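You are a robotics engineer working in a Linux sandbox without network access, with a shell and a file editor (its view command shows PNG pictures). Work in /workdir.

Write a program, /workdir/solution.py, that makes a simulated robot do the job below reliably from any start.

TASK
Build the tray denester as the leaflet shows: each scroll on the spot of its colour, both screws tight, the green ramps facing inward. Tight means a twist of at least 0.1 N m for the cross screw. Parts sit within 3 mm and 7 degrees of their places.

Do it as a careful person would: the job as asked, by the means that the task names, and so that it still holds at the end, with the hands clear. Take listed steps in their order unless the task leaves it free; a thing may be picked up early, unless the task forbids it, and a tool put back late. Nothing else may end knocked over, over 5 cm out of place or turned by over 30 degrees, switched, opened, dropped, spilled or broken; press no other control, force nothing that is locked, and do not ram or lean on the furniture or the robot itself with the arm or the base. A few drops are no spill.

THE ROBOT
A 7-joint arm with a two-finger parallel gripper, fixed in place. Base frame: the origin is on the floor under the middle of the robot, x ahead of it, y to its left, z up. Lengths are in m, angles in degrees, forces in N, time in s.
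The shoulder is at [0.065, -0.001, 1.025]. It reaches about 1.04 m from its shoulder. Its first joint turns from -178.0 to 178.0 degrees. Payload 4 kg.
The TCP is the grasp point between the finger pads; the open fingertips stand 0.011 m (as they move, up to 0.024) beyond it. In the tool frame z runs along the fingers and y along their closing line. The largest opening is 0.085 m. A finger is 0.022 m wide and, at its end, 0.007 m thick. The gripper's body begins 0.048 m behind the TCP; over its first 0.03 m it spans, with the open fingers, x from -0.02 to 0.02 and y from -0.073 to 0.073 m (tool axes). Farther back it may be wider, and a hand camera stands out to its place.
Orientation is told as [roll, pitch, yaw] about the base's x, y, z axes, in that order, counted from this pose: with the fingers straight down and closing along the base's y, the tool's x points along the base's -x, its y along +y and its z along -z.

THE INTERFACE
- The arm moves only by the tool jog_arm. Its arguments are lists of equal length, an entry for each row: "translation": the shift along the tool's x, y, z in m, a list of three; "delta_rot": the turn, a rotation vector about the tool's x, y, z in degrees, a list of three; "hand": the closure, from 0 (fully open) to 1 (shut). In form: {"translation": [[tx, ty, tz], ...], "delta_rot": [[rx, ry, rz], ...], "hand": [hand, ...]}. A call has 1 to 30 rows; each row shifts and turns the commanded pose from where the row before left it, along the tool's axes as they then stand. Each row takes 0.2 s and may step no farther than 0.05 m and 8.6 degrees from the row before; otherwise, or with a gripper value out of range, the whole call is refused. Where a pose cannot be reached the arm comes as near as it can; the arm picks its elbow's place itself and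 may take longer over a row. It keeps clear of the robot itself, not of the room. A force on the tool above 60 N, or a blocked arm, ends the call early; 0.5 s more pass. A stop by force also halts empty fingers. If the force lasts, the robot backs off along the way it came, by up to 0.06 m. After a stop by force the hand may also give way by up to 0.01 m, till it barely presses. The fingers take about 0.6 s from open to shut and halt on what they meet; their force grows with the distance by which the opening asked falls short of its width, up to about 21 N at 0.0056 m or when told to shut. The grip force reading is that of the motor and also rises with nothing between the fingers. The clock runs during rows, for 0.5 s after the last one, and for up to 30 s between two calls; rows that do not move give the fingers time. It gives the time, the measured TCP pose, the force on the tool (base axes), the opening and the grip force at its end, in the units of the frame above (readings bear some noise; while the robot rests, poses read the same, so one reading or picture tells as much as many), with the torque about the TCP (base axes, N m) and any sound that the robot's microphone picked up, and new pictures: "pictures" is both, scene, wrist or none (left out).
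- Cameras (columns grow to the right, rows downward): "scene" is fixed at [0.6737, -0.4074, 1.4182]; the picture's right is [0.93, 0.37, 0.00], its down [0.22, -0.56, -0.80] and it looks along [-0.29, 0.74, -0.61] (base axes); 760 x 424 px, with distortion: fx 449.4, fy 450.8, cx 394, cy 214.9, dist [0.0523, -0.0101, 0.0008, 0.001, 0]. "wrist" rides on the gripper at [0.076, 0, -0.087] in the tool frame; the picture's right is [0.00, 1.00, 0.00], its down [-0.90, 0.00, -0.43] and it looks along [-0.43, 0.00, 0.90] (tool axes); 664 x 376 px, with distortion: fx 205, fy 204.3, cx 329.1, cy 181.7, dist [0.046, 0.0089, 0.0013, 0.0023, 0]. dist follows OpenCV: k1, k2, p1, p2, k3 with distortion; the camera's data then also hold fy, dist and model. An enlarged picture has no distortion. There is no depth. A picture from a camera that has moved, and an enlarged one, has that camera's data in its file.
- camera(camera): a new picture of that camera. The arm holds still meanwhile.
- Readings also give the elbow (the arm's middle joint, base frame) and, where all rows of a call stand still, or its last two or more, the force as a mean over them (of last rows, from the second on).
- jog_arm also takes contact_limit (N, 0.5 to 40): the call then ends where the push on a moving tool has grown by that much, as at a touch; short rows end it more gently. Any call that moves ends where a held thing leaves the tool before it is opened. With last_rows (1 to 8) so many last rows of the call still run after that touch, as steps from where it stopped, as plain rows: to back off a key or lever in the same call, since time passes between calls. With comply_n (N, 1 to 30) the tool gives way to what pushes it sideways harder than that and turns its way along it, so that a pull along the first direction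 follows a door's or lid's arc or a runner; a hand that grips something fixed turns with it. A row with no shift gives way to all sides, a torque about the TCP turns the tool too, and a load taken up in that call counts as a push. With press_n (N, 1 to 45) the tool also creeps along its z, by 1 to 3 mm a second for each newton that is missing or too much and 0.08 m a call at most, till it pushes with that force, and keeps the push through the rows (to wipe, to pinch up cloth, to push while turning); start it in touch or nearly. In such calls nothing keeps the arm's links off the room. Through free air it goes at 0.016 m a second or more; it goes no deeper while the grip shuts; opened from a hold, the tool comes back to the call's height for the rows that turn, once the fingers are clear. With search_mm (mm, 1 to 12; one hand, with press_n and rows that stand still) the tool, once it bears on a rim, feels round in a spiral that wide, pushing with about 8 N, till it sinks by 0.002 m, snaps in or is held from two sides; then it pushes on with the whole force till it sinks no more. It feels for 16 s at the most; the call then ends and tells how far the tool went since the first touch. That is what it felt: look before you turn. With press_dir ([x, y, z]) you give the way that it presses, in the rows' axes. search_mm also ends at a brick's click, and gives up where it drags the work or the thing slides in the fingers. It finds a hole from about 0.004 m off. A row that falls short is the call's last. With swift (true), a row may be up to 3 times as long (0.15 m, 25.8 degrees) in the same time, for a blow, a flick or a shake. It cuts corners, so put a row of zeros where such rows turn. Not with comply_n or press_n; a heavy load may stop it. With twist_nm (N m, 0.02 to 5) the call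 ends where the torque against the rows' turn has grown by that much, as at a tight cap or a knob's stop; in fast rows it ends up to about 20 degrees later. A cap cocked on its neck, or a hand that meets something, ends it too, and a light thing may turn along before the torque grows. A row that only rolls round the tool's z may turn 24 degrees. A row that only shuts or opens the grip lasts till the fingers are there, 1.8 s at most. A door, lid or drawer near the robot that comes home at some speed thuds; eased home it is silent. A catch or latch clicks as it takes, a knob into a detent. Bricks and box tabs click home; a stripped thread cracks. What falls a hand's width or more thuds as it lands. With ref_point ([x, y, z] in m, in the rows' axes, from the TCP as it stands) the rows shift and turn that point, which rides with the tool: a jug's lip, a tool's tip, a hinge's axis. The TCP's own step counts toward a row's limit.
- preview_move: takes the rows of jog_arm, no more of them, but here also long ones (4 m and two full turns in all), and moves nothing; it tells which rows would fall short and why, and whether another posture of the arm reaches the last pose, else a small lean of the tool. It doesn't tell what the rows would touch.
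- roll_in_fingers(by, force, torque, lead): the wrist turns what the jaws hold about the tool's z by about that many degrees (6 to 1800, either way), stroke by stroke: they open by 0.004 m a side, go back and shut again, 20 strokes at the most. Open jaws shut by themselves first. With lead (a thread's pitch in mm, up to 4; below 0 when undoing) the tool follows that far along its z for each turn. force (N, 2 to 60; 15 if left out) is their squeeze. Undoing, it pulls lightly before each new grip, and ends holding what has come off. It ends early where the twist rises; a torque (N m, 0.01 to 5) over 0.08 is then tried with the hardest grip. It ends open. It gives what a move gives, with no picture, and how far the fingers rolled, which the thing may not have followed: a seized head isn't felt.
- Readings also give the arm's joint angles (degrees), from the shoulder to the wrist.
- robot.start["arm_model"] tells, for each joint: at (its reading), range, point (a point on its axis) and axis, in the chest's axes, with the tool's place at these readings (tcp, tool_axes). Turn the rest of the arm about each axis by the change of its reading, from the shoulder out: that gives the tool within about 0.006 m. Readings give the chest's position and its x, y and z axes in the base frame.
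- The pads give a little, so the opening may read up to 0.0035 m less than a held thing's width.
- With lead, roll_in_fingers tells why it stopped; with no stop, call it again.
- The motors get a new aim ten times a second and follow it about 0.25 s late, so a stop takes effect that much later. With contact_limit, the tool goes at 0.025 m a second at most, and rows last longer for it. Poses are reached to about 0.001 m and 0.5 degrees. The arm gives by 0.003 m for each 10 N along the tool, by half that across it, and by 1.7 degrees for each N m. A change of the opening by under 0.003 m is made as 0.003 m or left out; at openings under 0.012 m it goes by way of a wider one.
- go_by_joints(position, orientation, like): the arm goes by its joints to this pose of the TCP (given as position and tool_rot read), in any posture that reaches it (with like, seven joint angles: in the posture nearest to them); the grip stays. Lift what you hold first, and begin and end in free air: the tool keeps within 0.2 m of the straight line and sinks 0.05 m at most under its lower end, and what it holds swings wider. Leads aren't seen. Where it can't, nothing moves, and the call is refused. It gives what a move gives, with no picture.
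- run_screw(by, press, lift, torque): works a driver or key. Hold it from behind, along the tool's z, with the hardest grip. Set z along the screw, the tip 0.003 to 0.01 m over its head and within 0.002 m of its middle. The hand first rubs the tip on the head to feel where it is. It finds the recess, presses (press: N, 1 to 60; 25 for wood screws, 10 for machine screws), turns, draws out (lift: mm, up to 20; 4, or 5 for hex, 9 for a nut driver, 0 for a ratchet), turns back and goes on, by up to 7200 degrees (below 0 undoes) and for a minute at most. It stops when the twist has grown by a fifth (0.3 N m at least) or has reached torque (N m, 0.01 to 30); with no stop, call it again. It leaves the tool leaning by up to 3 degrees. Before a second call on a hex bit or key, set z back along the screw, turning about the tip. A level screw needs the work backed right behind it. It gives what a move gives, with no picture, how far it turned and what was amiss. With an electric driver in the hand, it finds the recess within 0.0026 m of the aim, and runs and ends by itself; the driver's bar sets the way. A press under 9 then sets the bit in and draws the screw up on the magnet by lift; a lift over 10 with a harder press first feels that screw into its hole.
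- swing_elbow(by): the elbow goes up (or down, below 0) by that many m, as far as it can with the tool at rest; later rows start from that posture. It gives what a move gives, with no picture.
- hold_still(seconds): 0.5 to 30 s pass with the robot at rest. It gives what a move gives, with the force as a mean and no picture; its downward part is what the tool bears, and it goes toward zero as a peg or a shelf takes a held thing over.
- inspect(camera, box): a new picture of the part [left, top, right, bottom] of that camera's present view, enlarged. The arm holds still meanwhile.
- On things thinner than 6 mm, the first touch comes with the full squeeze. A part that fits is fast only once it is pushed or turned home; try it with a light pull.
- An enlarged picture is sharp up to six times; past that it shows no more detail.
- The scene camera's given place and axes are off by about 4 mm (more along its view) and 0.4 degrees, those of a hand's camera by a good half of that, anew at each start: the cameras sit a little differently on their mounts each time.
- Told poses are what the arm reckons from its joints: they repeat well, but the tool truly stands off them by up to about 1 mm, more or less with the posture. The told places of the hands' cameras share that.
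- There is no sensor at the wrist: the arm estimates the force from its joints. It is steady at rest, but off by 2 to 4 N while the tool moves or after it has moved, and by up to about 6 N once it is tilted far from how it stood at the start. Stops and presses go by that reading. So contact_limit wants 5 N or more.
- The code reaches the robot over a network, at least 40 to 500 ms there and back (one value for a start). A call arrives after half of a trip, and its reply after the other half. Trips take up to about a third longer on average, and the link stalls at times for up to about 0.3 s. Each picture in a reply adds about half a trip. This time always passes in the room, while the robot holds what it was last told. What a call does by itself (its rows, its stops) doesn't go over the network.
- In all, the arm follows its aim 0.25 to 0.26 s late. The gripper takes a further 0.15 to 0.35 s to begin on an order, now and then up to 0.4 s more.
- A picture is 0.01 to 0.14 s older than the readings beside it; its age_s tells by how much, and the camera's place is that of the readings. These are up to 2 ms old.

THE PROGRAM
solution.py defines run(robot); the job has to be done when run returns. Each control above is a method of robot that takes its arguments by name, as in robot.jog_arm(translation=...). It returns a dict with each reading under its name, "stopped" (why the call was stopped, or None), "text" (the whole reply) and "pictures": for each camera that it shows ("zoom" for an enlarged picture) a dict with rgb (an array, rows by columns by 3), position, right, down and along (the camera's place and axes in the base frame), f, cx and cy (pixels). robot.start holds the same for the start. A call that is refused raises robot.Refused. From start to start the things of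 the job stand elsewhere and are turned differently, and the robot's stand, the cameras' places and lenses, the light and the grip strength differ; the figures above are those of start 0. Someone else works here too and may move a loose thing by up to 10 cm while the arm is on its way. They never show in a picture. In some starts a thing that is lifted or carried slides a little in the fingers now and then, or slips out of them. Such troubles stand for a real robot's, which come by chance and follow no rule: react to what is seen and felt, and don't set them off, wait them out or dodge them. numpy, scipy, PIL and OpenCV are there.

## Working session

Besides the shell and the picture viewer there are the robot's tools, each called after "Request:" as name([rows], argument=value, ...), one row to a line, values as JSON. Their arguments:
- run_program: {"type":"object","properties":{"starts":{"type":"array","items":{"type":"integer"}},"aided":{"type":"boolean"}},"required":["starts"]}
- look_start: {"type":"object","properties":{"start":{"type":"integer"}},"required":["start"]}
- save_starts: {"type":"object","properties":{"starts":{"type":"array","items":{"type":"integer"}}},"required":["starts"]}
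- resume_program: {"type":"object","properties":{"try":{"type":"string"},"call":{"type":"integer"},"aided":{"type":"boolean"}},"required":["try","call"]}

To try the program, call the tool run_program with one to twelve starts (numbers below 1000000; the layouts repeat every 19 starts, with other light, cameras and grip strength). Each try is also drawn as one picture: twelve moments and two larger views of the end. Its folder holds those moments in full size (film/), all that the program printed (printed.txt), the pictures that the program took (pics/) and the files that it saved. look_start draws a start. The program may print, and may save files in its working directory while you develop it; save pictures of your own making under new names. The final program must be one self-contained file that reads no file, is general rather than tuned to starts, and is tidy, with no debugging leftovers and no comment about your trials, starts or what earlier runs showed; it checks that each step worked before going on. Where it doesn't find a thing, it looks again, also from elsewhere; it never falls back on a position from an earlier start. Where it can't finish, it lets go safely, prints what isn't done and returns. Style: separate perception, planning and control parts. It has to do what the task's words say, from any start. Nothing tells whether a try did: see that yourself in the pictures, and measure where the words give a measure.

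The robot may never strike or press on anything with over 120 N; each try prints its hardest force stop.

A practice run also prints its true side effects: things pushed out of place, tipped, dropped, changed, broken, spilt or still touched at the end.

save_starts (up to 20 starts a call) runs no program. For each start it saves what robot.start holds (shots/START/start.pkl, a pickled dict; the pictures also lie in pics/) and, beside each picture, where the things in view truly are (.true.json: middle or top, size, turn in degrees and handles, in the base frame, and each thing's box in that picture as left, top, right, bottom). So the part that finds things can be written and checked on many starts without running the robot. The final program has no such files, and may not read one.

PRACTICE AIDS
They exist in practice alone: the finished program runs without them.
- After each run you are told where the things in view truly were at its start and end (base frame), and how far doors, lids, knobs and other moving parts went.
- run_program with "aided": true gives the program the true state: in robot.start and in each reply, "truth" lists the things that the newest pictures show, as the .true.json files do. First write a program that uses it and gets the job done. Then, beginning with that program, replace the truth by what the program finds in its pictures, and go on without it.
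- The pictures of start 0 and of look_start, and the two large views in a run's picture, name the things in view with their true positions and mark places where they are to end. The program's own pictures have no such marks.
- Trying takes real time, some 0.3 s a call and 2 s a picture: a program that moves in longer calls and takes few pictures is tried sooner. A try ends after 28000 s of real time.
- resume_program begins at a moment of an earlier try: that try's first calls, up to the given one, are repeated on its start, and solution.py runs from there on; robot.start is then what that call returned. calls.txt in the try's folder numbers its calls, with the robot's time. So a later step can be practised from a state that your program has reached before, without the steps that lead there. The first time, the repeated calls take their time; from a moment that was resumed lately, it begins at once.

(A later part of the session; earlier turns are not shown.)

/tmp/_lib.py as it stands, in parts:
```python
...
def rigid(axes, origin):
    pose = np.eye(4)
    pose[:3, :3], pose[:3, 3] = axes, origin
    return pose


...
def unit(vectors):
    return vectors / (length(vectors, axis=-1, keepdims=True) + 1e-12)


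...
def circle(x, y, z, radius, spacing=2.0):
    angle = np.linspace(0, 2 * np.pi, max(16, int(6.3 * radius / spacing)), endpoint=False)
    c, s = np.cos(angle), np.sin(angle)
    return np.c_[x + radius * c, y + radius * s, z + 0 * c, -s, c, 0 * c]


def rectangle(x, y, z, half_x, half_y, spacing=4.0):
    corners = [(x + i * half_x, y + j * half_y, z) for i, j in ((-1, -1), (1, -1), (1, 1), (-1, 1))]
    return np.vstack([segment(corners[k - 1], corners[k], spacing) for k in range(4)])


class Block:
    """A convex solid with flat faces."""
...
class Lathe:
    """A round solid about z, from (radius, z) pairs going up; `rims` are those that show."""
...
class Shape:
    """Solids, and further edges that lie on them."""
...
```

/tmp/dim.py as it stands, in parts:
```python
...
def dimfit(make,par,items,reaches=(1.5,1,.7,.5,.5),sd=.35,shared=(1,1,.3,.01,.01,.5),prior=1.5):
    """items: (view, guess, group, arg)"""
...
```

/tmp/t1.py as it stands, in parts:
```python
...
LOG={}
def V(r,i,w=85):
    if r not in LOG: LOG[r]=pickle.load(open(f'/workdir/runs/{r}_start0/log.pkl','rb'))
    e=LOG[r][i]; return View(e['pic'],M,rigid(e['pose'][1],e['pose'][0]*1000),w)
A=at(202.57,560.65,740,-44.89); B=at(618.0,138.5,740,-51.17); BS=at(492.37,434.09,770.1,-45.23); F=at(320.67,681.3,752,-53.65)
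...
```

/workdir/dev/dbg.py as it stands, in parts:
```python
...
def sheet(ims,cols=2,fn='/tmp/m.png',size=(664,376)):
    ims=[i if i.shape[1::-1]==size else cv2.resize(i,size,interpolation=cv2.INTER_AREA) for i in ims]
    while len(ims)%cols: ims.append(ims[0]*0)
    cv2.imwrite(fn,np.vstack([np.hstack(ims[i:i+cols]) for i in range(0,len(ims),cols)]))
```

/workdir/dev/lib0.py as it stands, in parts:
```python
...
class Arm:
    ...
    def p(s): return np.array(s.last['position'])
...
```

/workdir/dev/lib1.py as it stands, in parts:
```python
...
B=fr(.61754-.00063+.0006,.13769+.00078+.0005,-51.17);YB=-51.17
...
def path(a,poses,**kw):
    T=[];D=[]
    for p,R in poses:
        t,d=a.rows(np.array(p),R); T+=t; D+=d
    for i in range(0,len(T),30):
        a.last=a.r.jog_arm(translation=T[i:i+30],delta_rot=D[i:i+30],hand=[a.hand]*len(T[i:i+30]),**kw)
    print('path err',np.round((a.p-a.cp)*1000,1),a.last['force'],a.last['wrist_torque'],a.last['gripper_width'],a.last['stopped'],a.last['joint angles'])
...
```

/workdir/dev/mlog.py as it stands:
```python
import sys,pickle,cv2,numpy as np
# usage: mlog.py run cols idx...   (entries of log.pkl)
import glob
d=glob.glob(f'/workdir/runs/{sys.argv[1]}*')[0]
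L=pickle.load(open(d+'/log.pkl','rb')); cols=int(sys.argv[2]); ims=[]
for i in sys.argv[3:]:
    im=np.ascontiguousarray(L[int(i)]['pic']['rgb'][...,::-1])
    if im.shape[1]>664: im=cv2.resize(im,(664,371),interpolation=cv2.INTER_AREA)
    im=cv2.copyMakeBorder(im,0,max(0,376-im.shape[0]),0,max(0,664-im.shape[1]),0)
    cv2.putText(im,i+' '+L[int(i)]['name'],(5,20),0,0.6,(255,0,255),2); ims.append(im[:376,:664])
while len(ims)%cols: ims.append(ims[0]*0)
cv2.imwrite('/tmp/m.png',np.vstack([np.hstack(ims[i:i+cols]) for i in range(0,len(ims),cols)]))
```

View /workdir/start0/pics/000_scene.png

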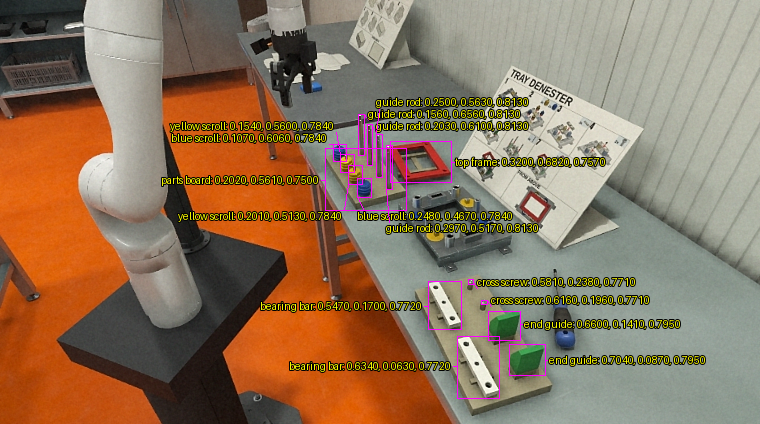

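View /tmp/m.png

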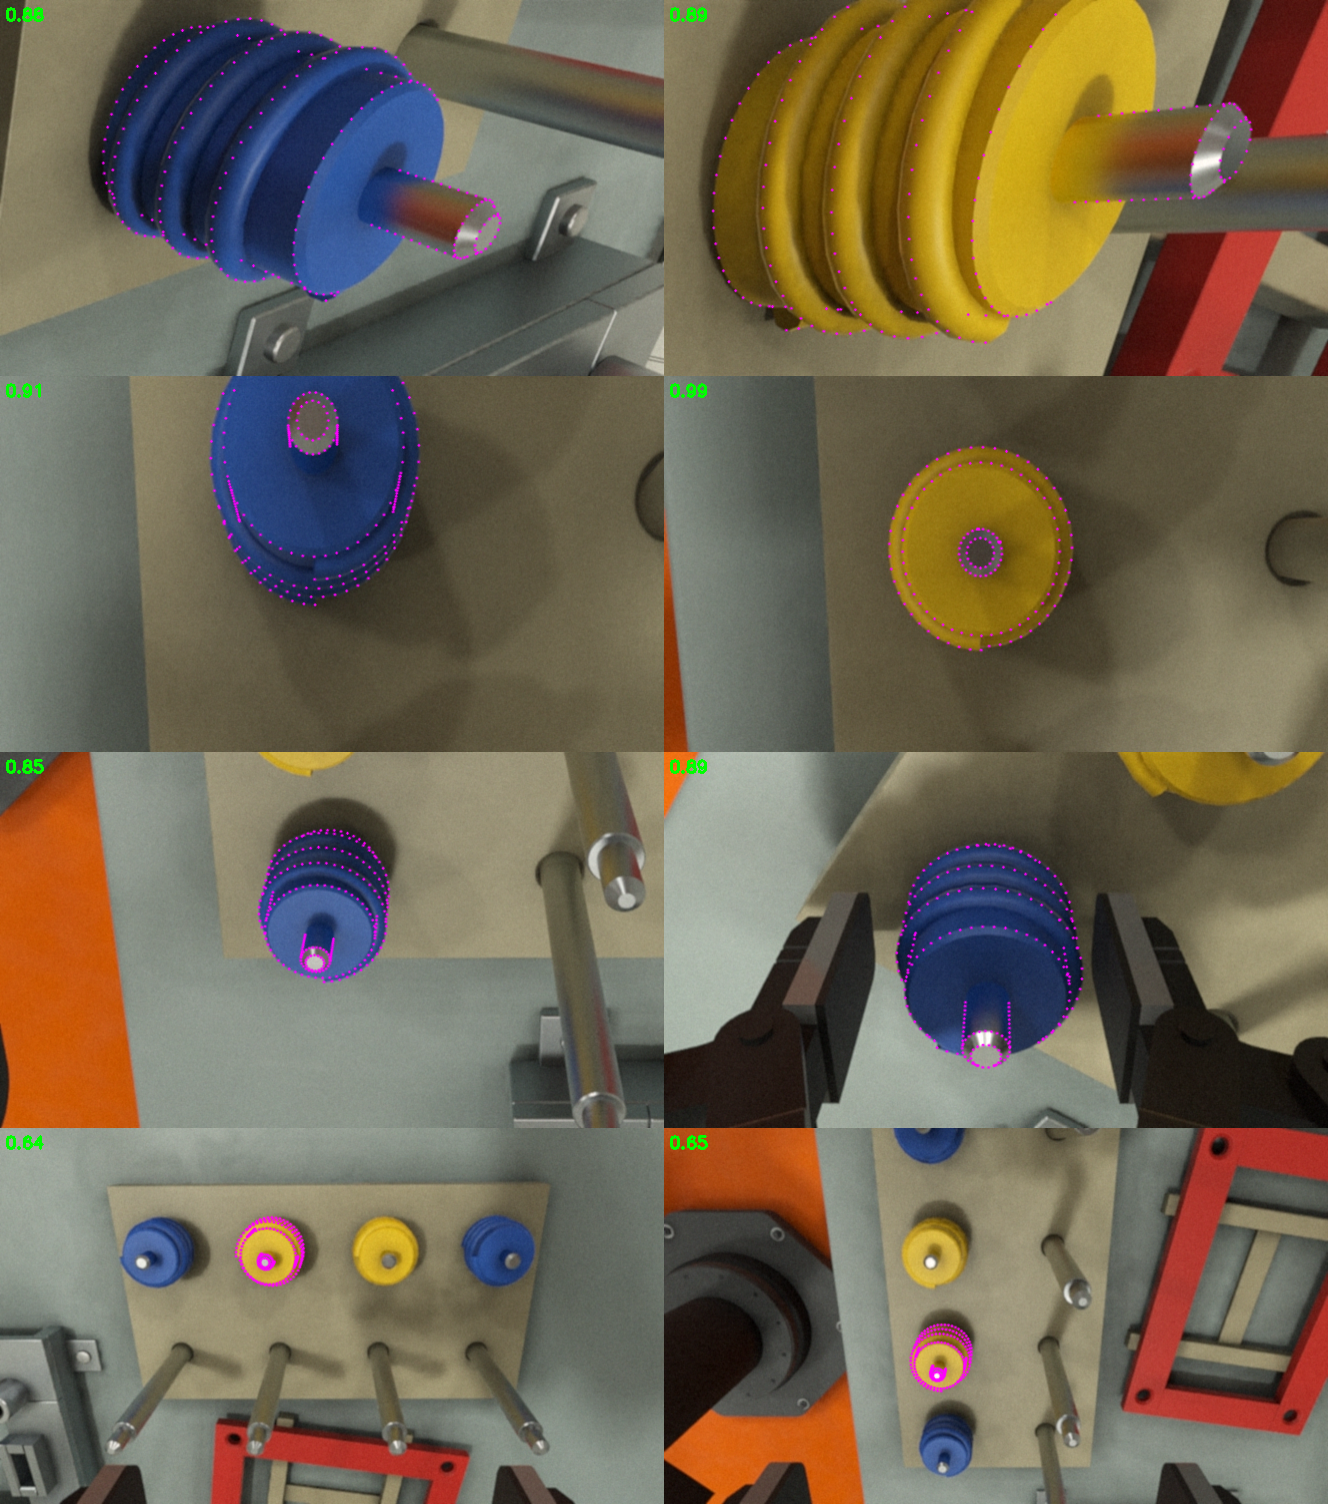

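```bash
cd /workdir; cat > /tmp/dim2.py <<'E'
import sys; sys.path.insert(0,'/tmp')
from dim import *
for r in ('020','017','016','006','005','018','013'):
    V(r,0); print(r,[(i,e['name']) for i,e in enumerate(LOG[r])])
E
python /tmp/dim2.py
```

```text
020 [(0, 'scrollb'), (1, 'scrolly'), (2, 'rodtop'), (3, 'rod'), (4, 'scrollb'), (5, 'scrolly'), (6, 'rodtop'), (7, 'guide'), (8, 'screw'), (9, 'bar'), (10, 'screw'), (11, 'screw'), (12, 'guide'), (13, 'drv'), (14, 'drv'), (15, 'drv'), (16, 'drv'), (17, 'drv'), (18, 'drv'), (19, 'drv'), (20, 'drv'), (21, 'drv'), (22, 'drv')]
017 [(0, 'guide1_over'), (1, 'guide1_in'), (2, 'guide1_done'), (3, 'guide_pre'), (4, 'guide_held'), (5, 'guide2_over'), (6, 'guide2_in'), (7, 'guide2_done'), (8, 'rod_pre'), (9, 'rod_held'), (10, 'rod_over'), (11, 'rod_in'), (12, 'rod_done'), (13, 'rod_pre'), (14, 'rod_held'), (15, 'rod_over'), (16, 'rod_in'), (17, 'rod_done'), (18, 'rod_pre'), (19, 'rod_held'), (20, 'rod_over'), (21, 'rod_in'), (22, 'rod_done'), (23, 'rod_pre'), (24, 'rod_held'), (25, 'rod_over'), (26, 'rod_in'), (27, 'rod_done'), (28, 'top'), (29, 'top')]
016 [(0, 'mid'), (1, 'mid'), (2, 'mid'), (3, 'back'), (4, 'down'), (5, 'free'), (6, 'guide'), (7, 'held'), (8, 'held'), (9, 'held'), (10, 'held'), (11, 'hole')]
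006 [(0, 'pre'), (1, 'grip'), (2, 'held'), (3, 'over'), (4, 'in'), (5, 'rolled'), (6, 'rolled')]
005 [(0, 'scroll_pre'), (1, 'scroll_held'), (2, 'scroll_over'), (3, 'scroll_in'), (4, 'scroll_done'), (5, 'scroll_pre'), (6, 'scroll_held'), (7, 'scroll_over'), (8, 'scroll_in'), (9, 'scroll_done'), (10, 'scroll_pre'), (11, 'scroll_held'), (12, 'scroll_over'), (13, 'scroll_in'), (14, 'scroll_done'), (15, 'scroll_pre'), (16, 'scroll_held'), (17, 'scroll_over'), (18, 'scroll_in'), (19, 'scroll_done'), (20, 'bar_pre'), (21, 'bar_held'), (22, 'bar_over'), (23, 'bar_in'), (24, 'bar_done'), (25, 'bar_pre'), (26, 'bar_held'), (27, 'bar_over'), (28, 'bar_in'), (29, 'bar_done'), (30, 'screw'), (31, 'screw')]
018 [(0, 'f'), (1, 'f'), (2, 'pre'), (3, 'held'), (4, 'held'), (5, 'over'), (6, 'over'), (7, 'in'), (8, 'in'), (9, 'done'), (10, 'done')]
013 [(0, 'look'), (1, 'look'), (2, 'tip'), (3, 'side'), (4, 'pre'), (5, 'grip'), (6, 'lift'), (7, 'mid'), (8, 'mid'), (9, 'mid'), (10, 'mid'), (11, 'held'), (12, 'bar'), (13, 'bar'), (14, 'touch'), (15, 'touch')]
```

```bash
cd /workdir; cat > /tmp/dim2.py <<'E'
import sys; sys.path.insert(0,'/tmp')
from dim import *
def guide(p,_): return Shape([Block([(x, y, z) for y in (-p['hy'], p['hy']) for x, z in ((p['xb'], p['z0']), (p['xb'], p['top']), (p['xt'], p['top']), (p['xf'], p['zr']), (p['xf'], p['z0']))], 2)])
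par=dict(hy=20,xb=12,xf=-12,xt=4,top=66,zr=41,z0=13)
it=[(V('020',7),B@at(25,35,22),'a',0),(V('020',12),B@at(25,35,22),'a',0),(V('003',43),B@at(25,35,22),'a',0),(V('003',44),B@at(95,35,22),'b',0),(V('003',45),B@at(25,35,22),'a',0),(V('003',38),B@at(25,35,22),'a',0)]
sheet(dimfit(guide,par,it,reaches=(2.5,2,1.5,1,.7,.5,.5),shared=(.5,.5,.3,.01,.01,.5),prior=2))
E
python /tmp/dim2.py
```

```text
med 0.13 {'hy': 19.76, 'xb': 12.14, 'xf': -11.53, 'xt': 3.25, 'top': 65.79, 'zr': 33.3, 'z0': 14.47}
{'a': [-0.01, -0.19, -0.14, 0.0, -0.0, 0.36], 'b': [0.0, 0.0, 0.0, 0.0, 0.0, 0.0]}
[[-0.1, -0.3, 0.2], [-0.2, 0.0, -0.1], [0.2, 0.3, -0.2], [0.0, 0.0, 0.0], [0.0, 0.0, 0.0], [0.0, -0.0, -0.1]]
```

View /tmp/m.png

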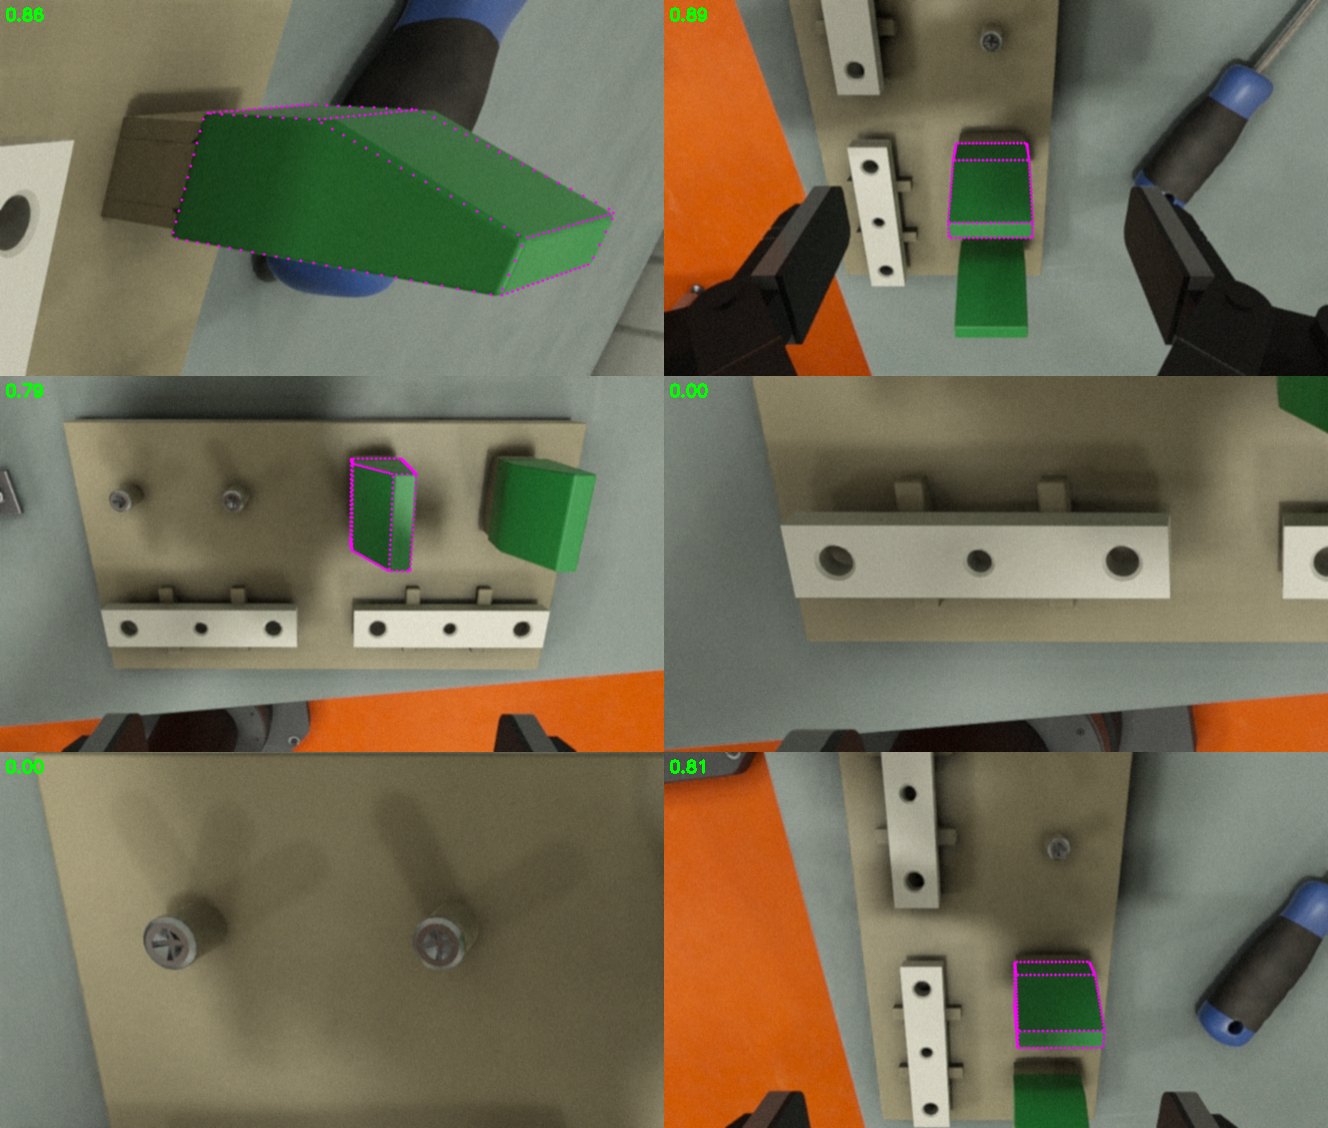

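```bash
cd /workdir; cat > /tmp/dim2.py <<'E'
import sys; sys.path.insert(0,'/tmp')
from dim import *
def rod(p,_): return Shape([Lathe([(p['r'], 17), (p['r'], p['z1']),(p['r2'],p['z2'])], [1, 2], 2.5),Lathe([(p['pr'], p['z2']), (p['pr'], p['pz']), (p['pf'], p['top'])], [1, 2], 1.0)])
par=dict(r=6,z1=124,r2=5.2,z2=125,pr=4,pz=137,pf=1.8,top=140)
it=[(V('020',3),A@at(99,35,3),'a',0),(V('020',6),A@at(-99,35,3),'b',0),(V('017',8,30),A@at(99,35,3),'a',0),(V('003',26),A@at(99,35,3),'a',0),(V('003',25),A@at(33,35,3),'c',0),(V('003',29),A@at(33,35,3),'c',0)]
ims=dimfit(rod,par,it,reaches=(1.5,1,.7,.5,.5),shared=(.5,.5,.3,.2,.2,.01),prior=2)
def screw(p,_): return Shape([Lathe([(p['r'],p['z0']),(p['r'],p['z1']),(p['rt'],p['top'])],[1,2],.8)])
par=dict(r=5.25,z0=16,z1=18.5,rt=4.3,top=20)
it=[(V('020',10),B@at(-100,35,21),'a',0),(V('020',11),B@at(-45,35,21),'b',0),(V('020',8),B@at(-100,35,21),'a',0),(V('006',0,20),B@at(-100,35,21),'a',0),(V('003',45),B@at(-100,35,21),'a',0),(V('003',45),B@at(-45,35,21),'b',0)]
ims+=dimfit(screw,par,it,reaches=(1.5,1,.7,.5,.5),shared=(.5,.5,.3,.2,.2,.01),prior=1)
sheet(ims,3,size=(600,340))
E
python /tmp/dim2.py
```

```text
med 0.077 {'r': 5.92, 'z1': 123.92, 'r2': 6.05, 'z2': 124.04, 'pr': 3.96, 'pz': 138.13, 'pf': 1.54, 'top': 140.6}
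{'a': [0.37, 0.22, 0.04, -0.02, 0.06, -0.0], 'b': [0.0, 0.0, 0.0, 0.0, 0.0, 0.0], 'c': [0.26, 0.06, -0.02, -0.01, 0.02, -0.0]}
[[0.2, -0.3, -0.0], [0.0, 0.0, 0.0], [0.1, 0.4, -0.0], [-0.0, -0.1, 0.1], [0.1, -0.1, -0.0], [-0.0, 0.0, -0.0]]
med 0.037 {'r': 5.36, 'z0': 16.0, 'z1': 18.4, 'rt': 4.32, 'top': 19.62}
{'a': [0.05, -0.17, 0.02, 0.0, 0.01, -0.0], 'b': [0.13, -0.07, -0.07, 0.01, 0.0, 0.0]}
[[-0.1, 0.2, 0.0], [-0.1, -0.0, -0.0], [0.0, 0.0, 0.0], [-0.2, -0.3, 0.1], [0.2, 0.0, -0.1], [0.2, -0.0, -0.1]]
```

View /tmp/m.png

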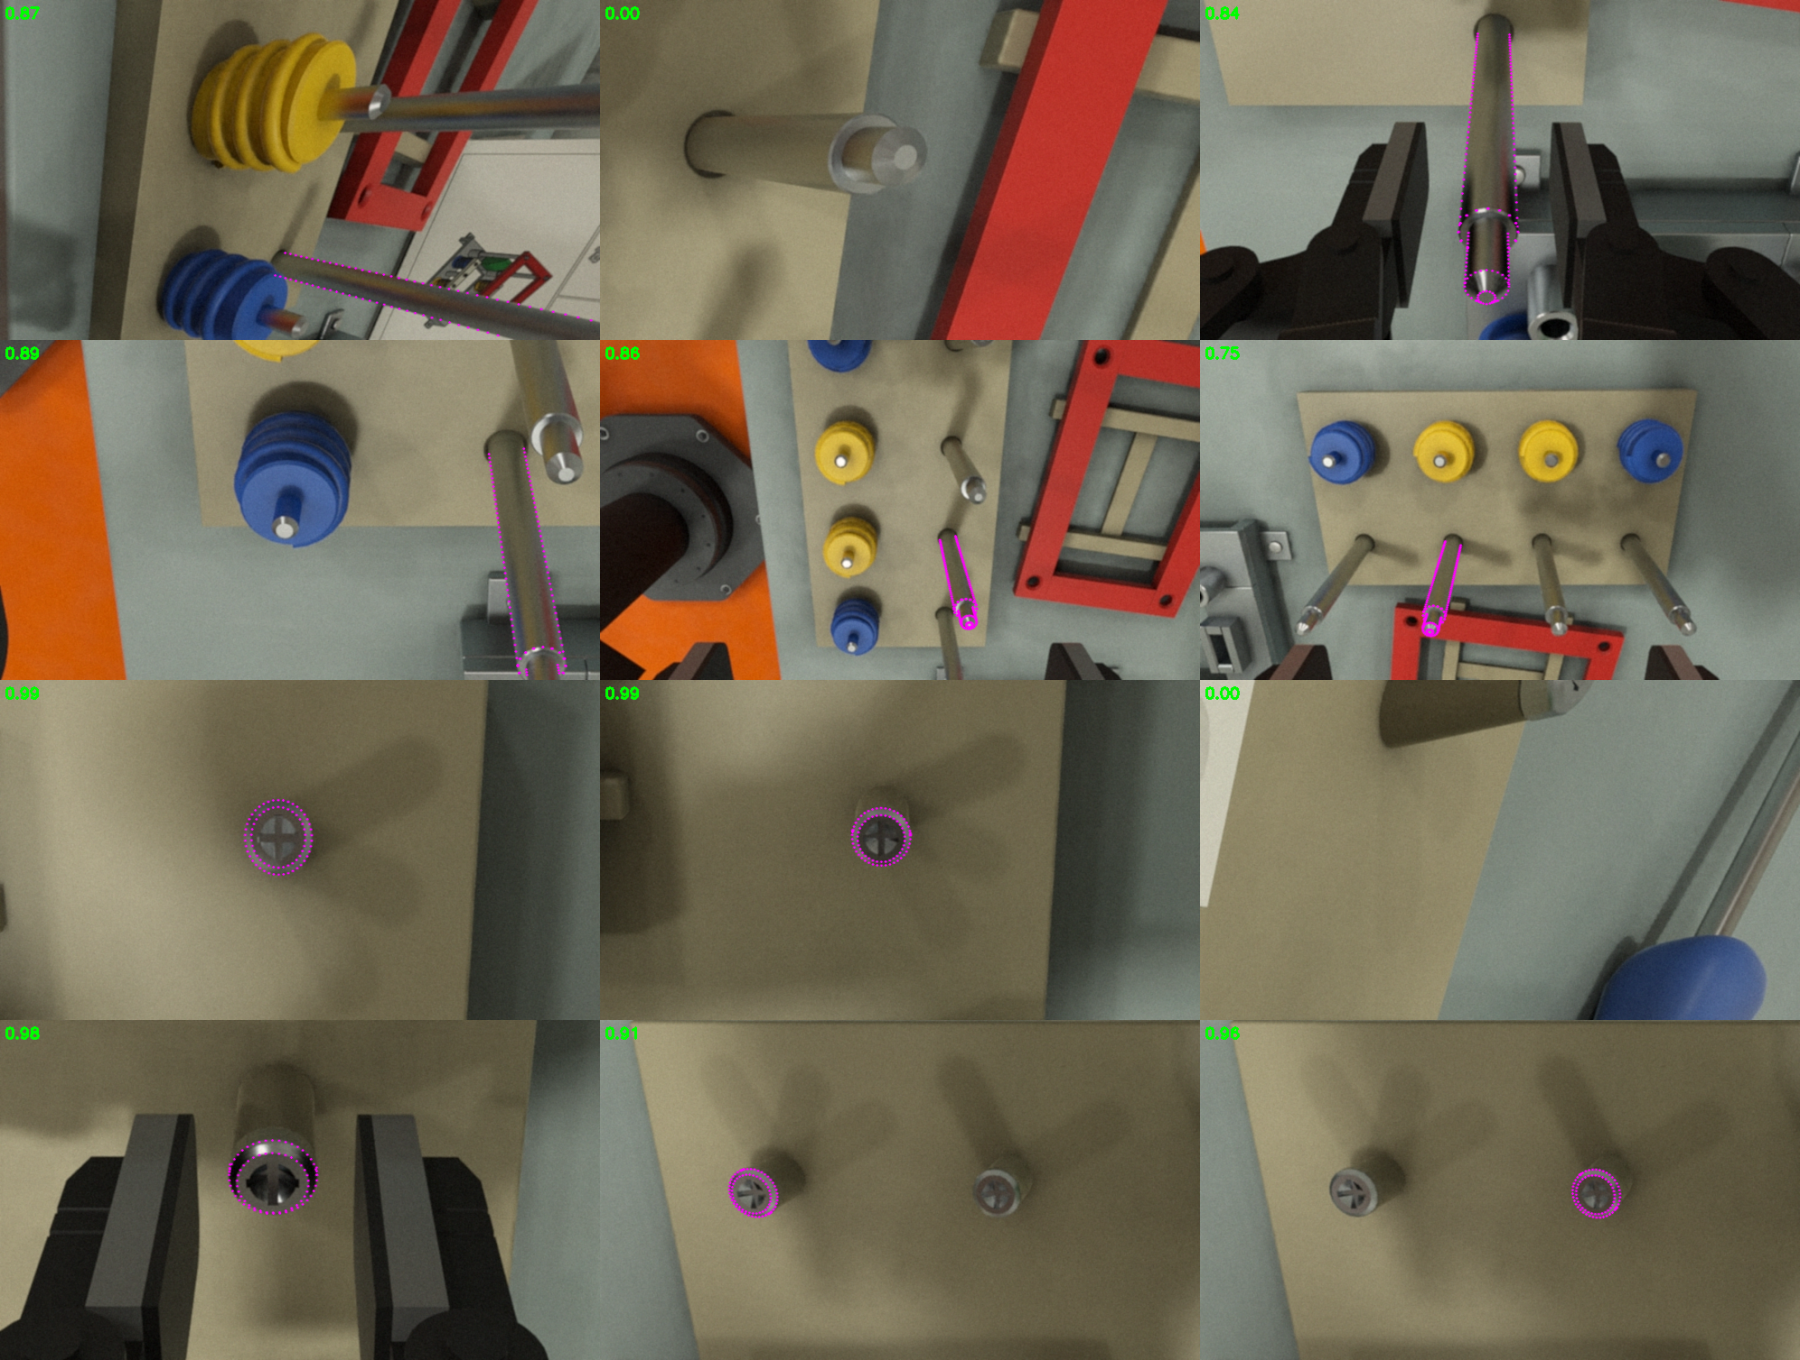

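```bash
cd /workdir; cat > /tmp/dim2.py <<'E'
import sys; sys.path.insert(0,'/tmp')
from dim import *
def bar(p,_): return Shape([box(p['hx'],p['hy'],0,p['top'])],[circle(x,0,p['zh'],r,1.2) for x,r in ((-p['x'],p['r']),(0,p['rc']),(p['x'],p['r']))])
par=dict(hx=53,hy=11,top=10,zh=9.2,x=40,r=4.55,rc=3.4)
it=[(V('020',9),B@at(-69,-35,27),'a',0),(V('003',44),B@at(-69,-35,27),'a',0),(V('003',41),B@at(69,-35,27),'b',0),(V('003',43),B@at(69,-35,27),'b',0),(V('003',38),B@at(69,-35,27),'b',0),(V('020',12),B@at(69,-35,27),'b',0)]
ims=dimfit(bar,par,it,reaches=(1.5,1,.7,.5,.5),shared=(.5,.5,.3,.02,.02,.5),prior=1)
def frame(p,_): return Shape(marks=[rectangle(0,0,p['top'],p['hx'],p['hy']),rectangle(0,0,p['top'],p['ix'],p['iy'])]+[circle(p['x']*i,p['y']*j,p['zh'],p['r'],1.5) for i,j in CORNERS])
par=dict(top=9.5,hx=94,hy=66,ix=72,iy=41.8,x=80,y=54,zh=9,r=4.75)
it=[(V('003',k),F,'a',0) for k in (33,34,35,36)]+[(V('018',k),F,'a',0) for k in (0,1)]
ims+=dimfit(frame,par,it,reaches=(2,1.5,1,.7,.5,.5),shared=(.5,.5,.3,.02,.02,.5),prior=1)
sheet(ims,3,size=(600,340))
E
python /tmp/dim2.py
```

```text
med 0.09 {'hx': 53.24, 'hy': 11.18, 'top': 9.81, 'zh': 8.93, 'x': 40.03, 'r': 4.48, 'rc': 3.21}
{'a': [0.21, -0.05, -0.16, 0.0, -0.0, -0.0], 'b': [0.2, -0.13, 0.15, -0.0, -0.0, 0.0]}
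[[0.0, 0.0, 0.0], [0.0, -0.1, -0.2], [0.1, -0.1, -0.0], [0.3, 0.1, -0.1], [0.0, -0.1, 0.1], [-0.4, 0.1, 0.2]]
med 0.155 {'top': 9.52, 'hx': 94.04, 'hy': 66.16, 'ix': 71.17, 'iy': 41.42, 'x': 80.01, 'y': 53.98, 'zh': 7.8, 'r': 4.31}
{'a': [-0.34, -0.08, -0.11, 0.0, -0.0, -0.02]}
[[-0.2, 0.0, -0.2], [0.4, -0.1, 0.4], [0.3, 0.3, -0.4], [0.1, -0.3, -0.0], [-0.4, 0.1, -0.2], [-0.3, 0.1, 0.3]]
```

View /tmp/m.png

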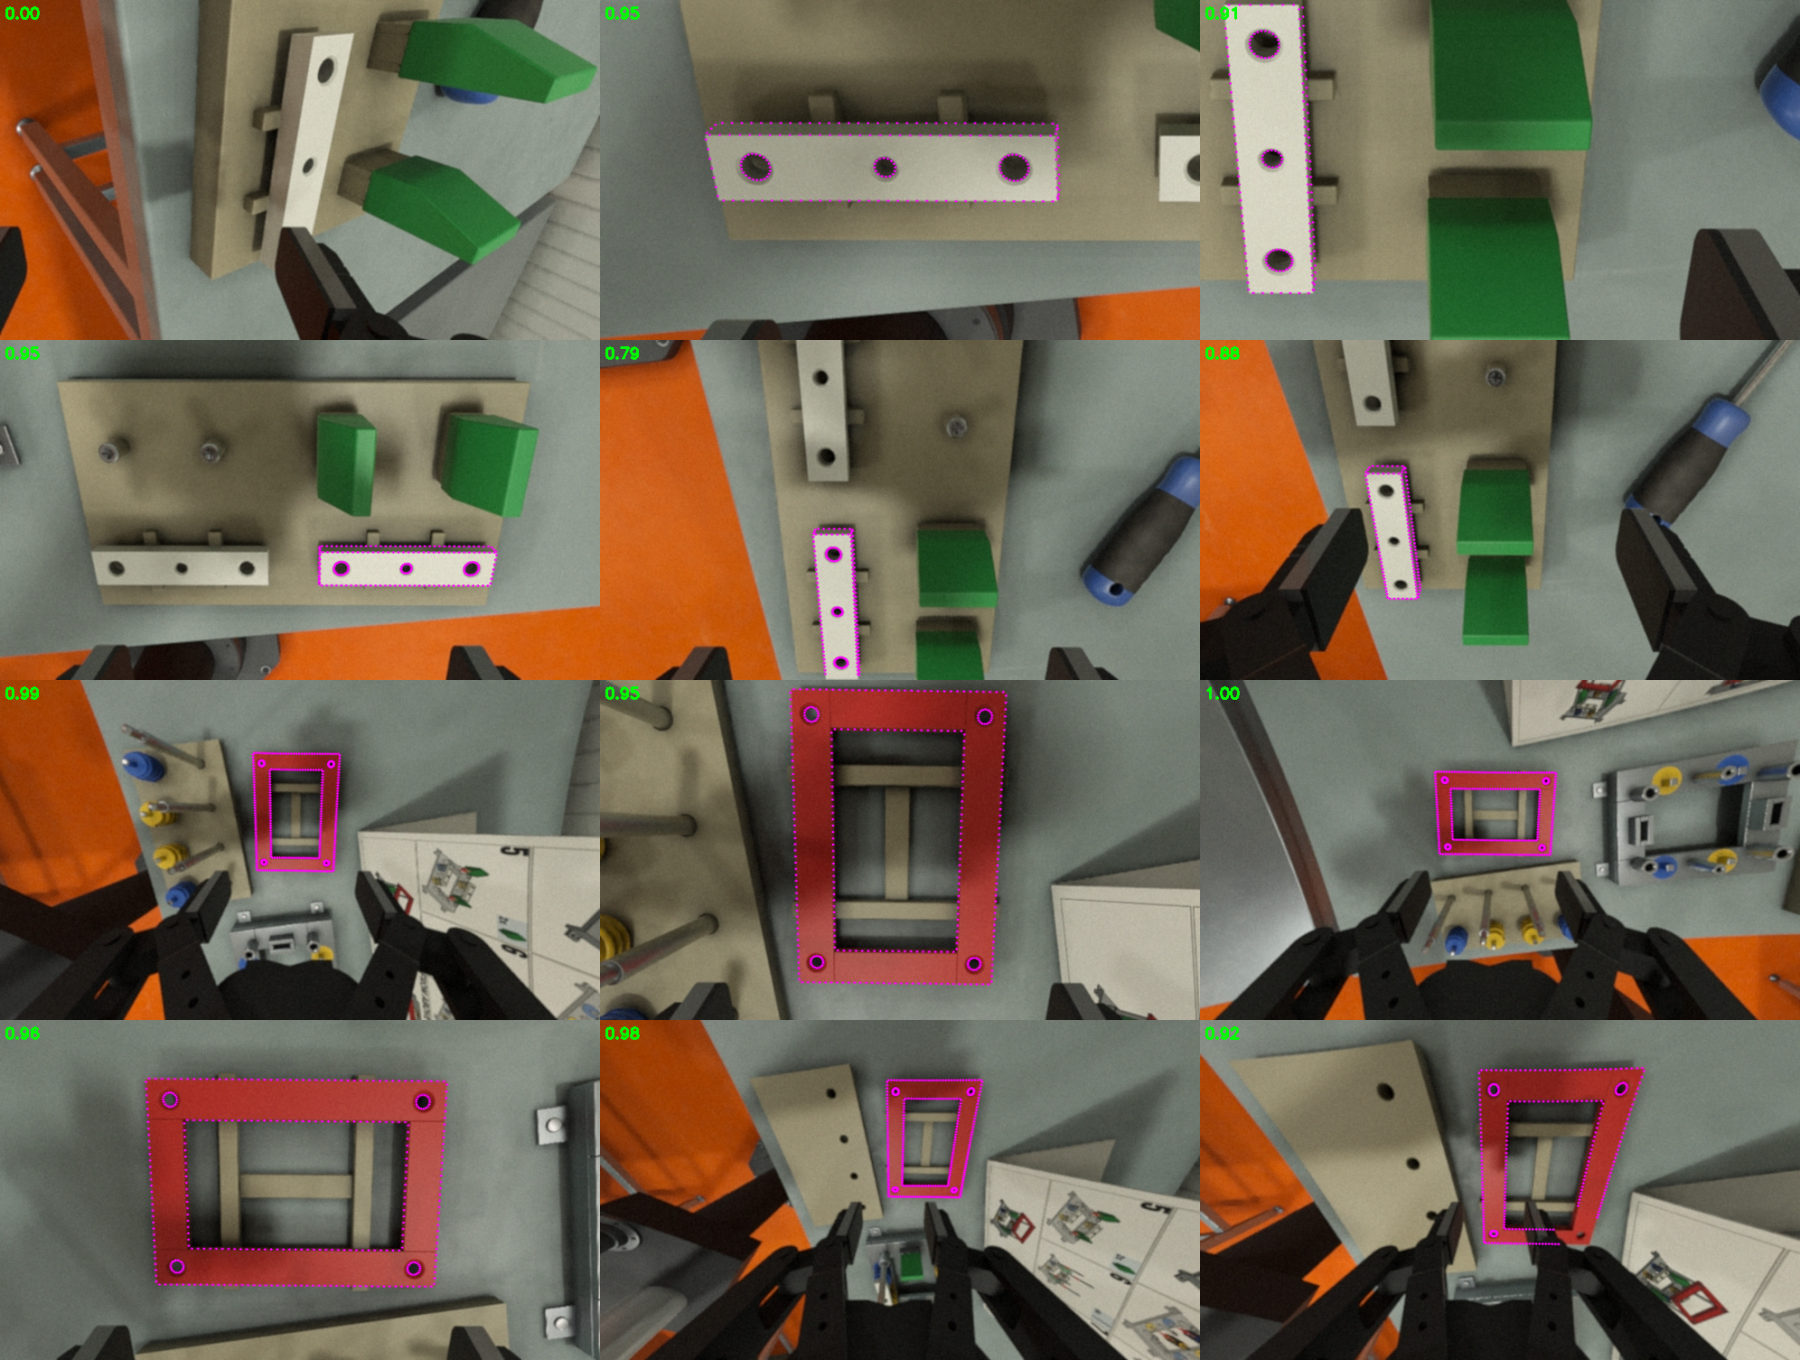

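```bash
cd /workdir; python - <<'E'
import json,glob
for f in glob.glob('shots/0/pics/*scene*.true.json'):
    d=json.load(open(f))
    for t in (d if isinstance(d,list) else d.get('things',d)):
        if 'driver' in t['name'] or 'rest' in t['name']: print(t)
E
python dev/mlog.py 020 3 13 14 15 16 17 18 19 20 21 22
```

```text
(no output)
```

View /tmp/m.png

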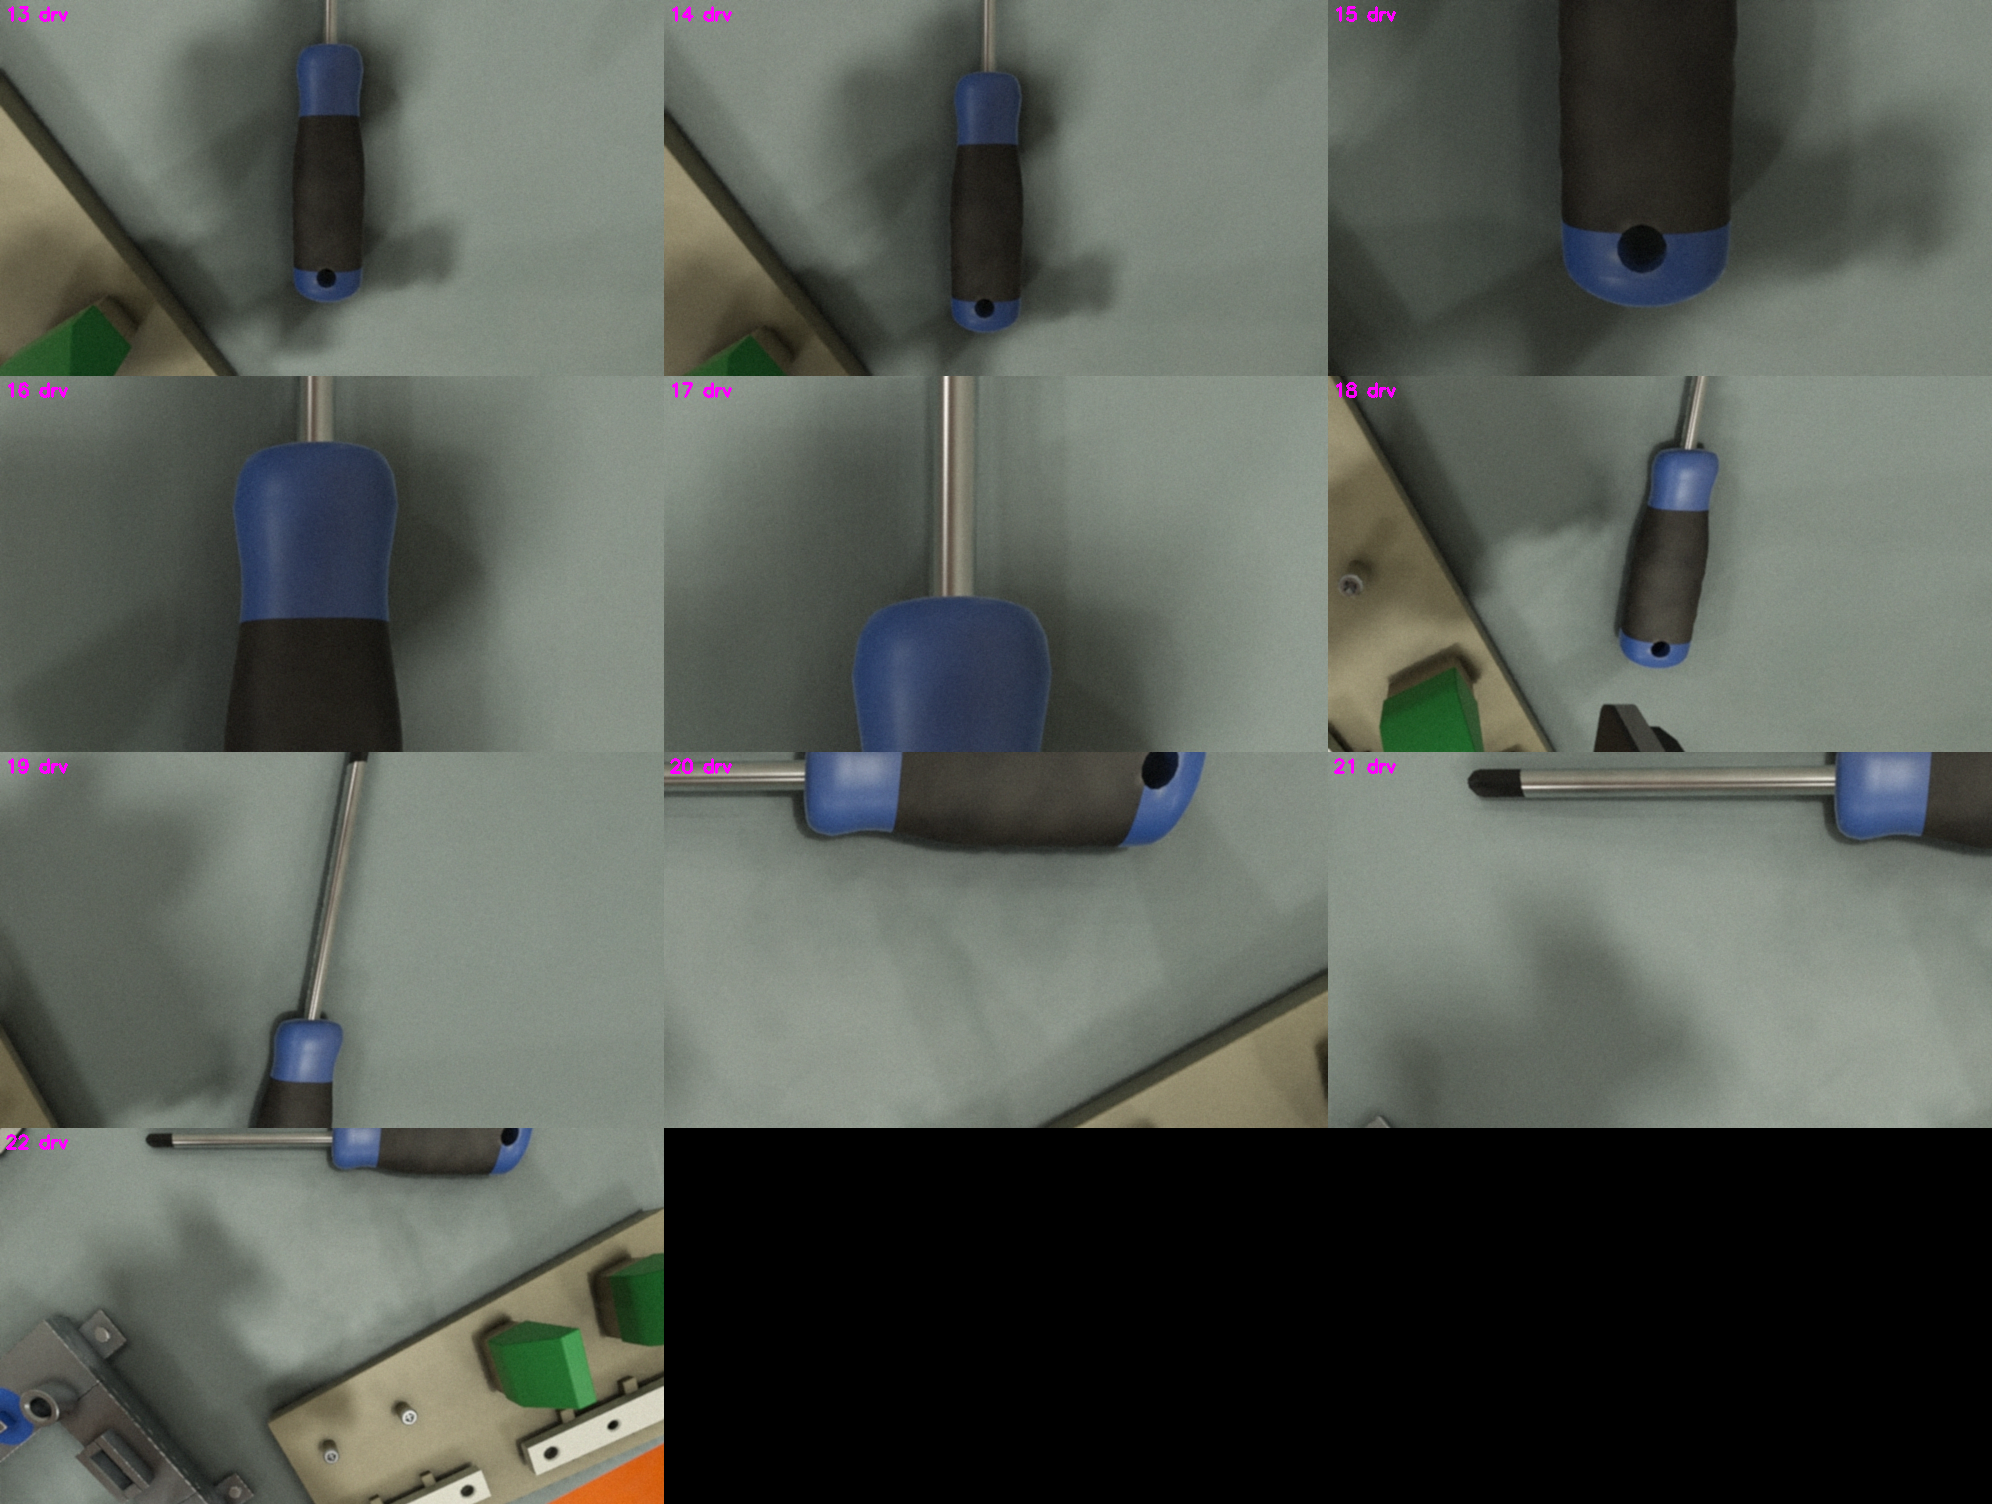

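```bash
cd /workdir; cat > /tmp/dim2.py <<'E'
import sys; sys.path.insert(0,'/tmp')
from dim import *
def back(v,u,z):
    d=v.camera[:3,:3]@np.r_[(np.array(u)-v.middle)/v.focal,1]; return v.camera[:3,3]+d*(z-v.camera[2,3])/d[2]
tip=back(V('020',21),(140,31),744); end=back(V('020',13),(326,301),757); print(tip,end,length(tip-end))
z=unit(end-tip); y=unit(np.cross(z,UP)); D=rigid(np.c_[np.cross(y,z),y,z],tip)
Z=[103,107,112,120,127,135,143,152,162,175,188,194,199]
par=dict(t0=1,tz=4,tb=15,sr=3,f0=100,fr=8,e=203,er=6,b1=127,b2=190)
par.update({f'r{z}':r for z,r in zip(Z,[11.5,13,13.5,12.5,12.5,13.5,15,15.5,15.5,15,14.5,13.5,11])})
def drv(p,_):
    prof=[(p['fr'],p['f0'])]+[(p[f'r{z}'],z) for z in Z]+[(p['er'],p['e'])]
    r=lambda z: np.interp(z,[a[1] for a in prof],[a[0] for a in prof])
    return Shape([Lathe([(p['t0'],0),(p['sr'],p['tz']),(p['sr'],p['f0'])],[0],1.5),Lathe(prof,[0,-1],2)],[circle(0,0,p['tb'],p['sr'],1),circle(0,0,p['b1'],r(p['b1'])),circle(0,0,p['b2'],r(p['b2']))])
it=[(V('020',k),D,'a',0) for k in range(13,23)]+[(V('013',k),D,'a',0) for k in (1,2)]
ims=dimfit(drv,par,it,reaches=(4,3,3,2,1.5,1,.7,.5,.5),shared=(2,2,.5,1,1,.01),prior=2.5)
print(D.round(4).tolist())
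sheet(ims,3,size=(600,340))
E
python /tmp/dim2.py
```

```text
[734.50666089 373.03788994 744.        ] [768.43663439 169.58157922 757.        ] 206.67538187741766
med 0.13 {'t0': 0.02, 'tz': 1.25, 'tb': 15.31, 'sr': 1.66, 'f0': 102.36, 'fr': 5.07, 'e': 202.7, 'er': 10.02, 'b1': 126.76, 'b2': 187.71, 'r103': 10.54, 'r107': 12.92, 'r112': 13.04, 'r120': 11.86, 'r127': 12.27, 'r135': 13.71, 'r143': 15.19, 'r152': 15.67, 'r162': 15.76, 'r175': 15.9, 'r188': 15.93, 'r194': 15.89, 'r199': 15.06}
{'a': [2.61, 0.3, 0.37, 0.11, -0.16, -0.0]}
[[0.0, 0.2, -0.1], [0.1, 0.2, -0.1], [0.1, 0.1, 0.0], [0.1, 0.3, 0.0], [0.5, 0.1, 0.1], [0.0, 0.1, 0.3], [0.1, -0.1, 0.1], [-1.5, -0.7, -0.4], [0.2, -0.4, 0.1], [0.2, -0.5, 0.1], [-0.3, 0.1, -0.1], [0.5, 0.4, 0.1]]
[[-0.0103, -0.9864, 0.1642, 734.5067], [0.062, -0.1645, -0.9844, 373.0379], [0.998, 0.0, 0.0629, 744.0], [0.0, 0.0, 0.0, 1.0]]
```

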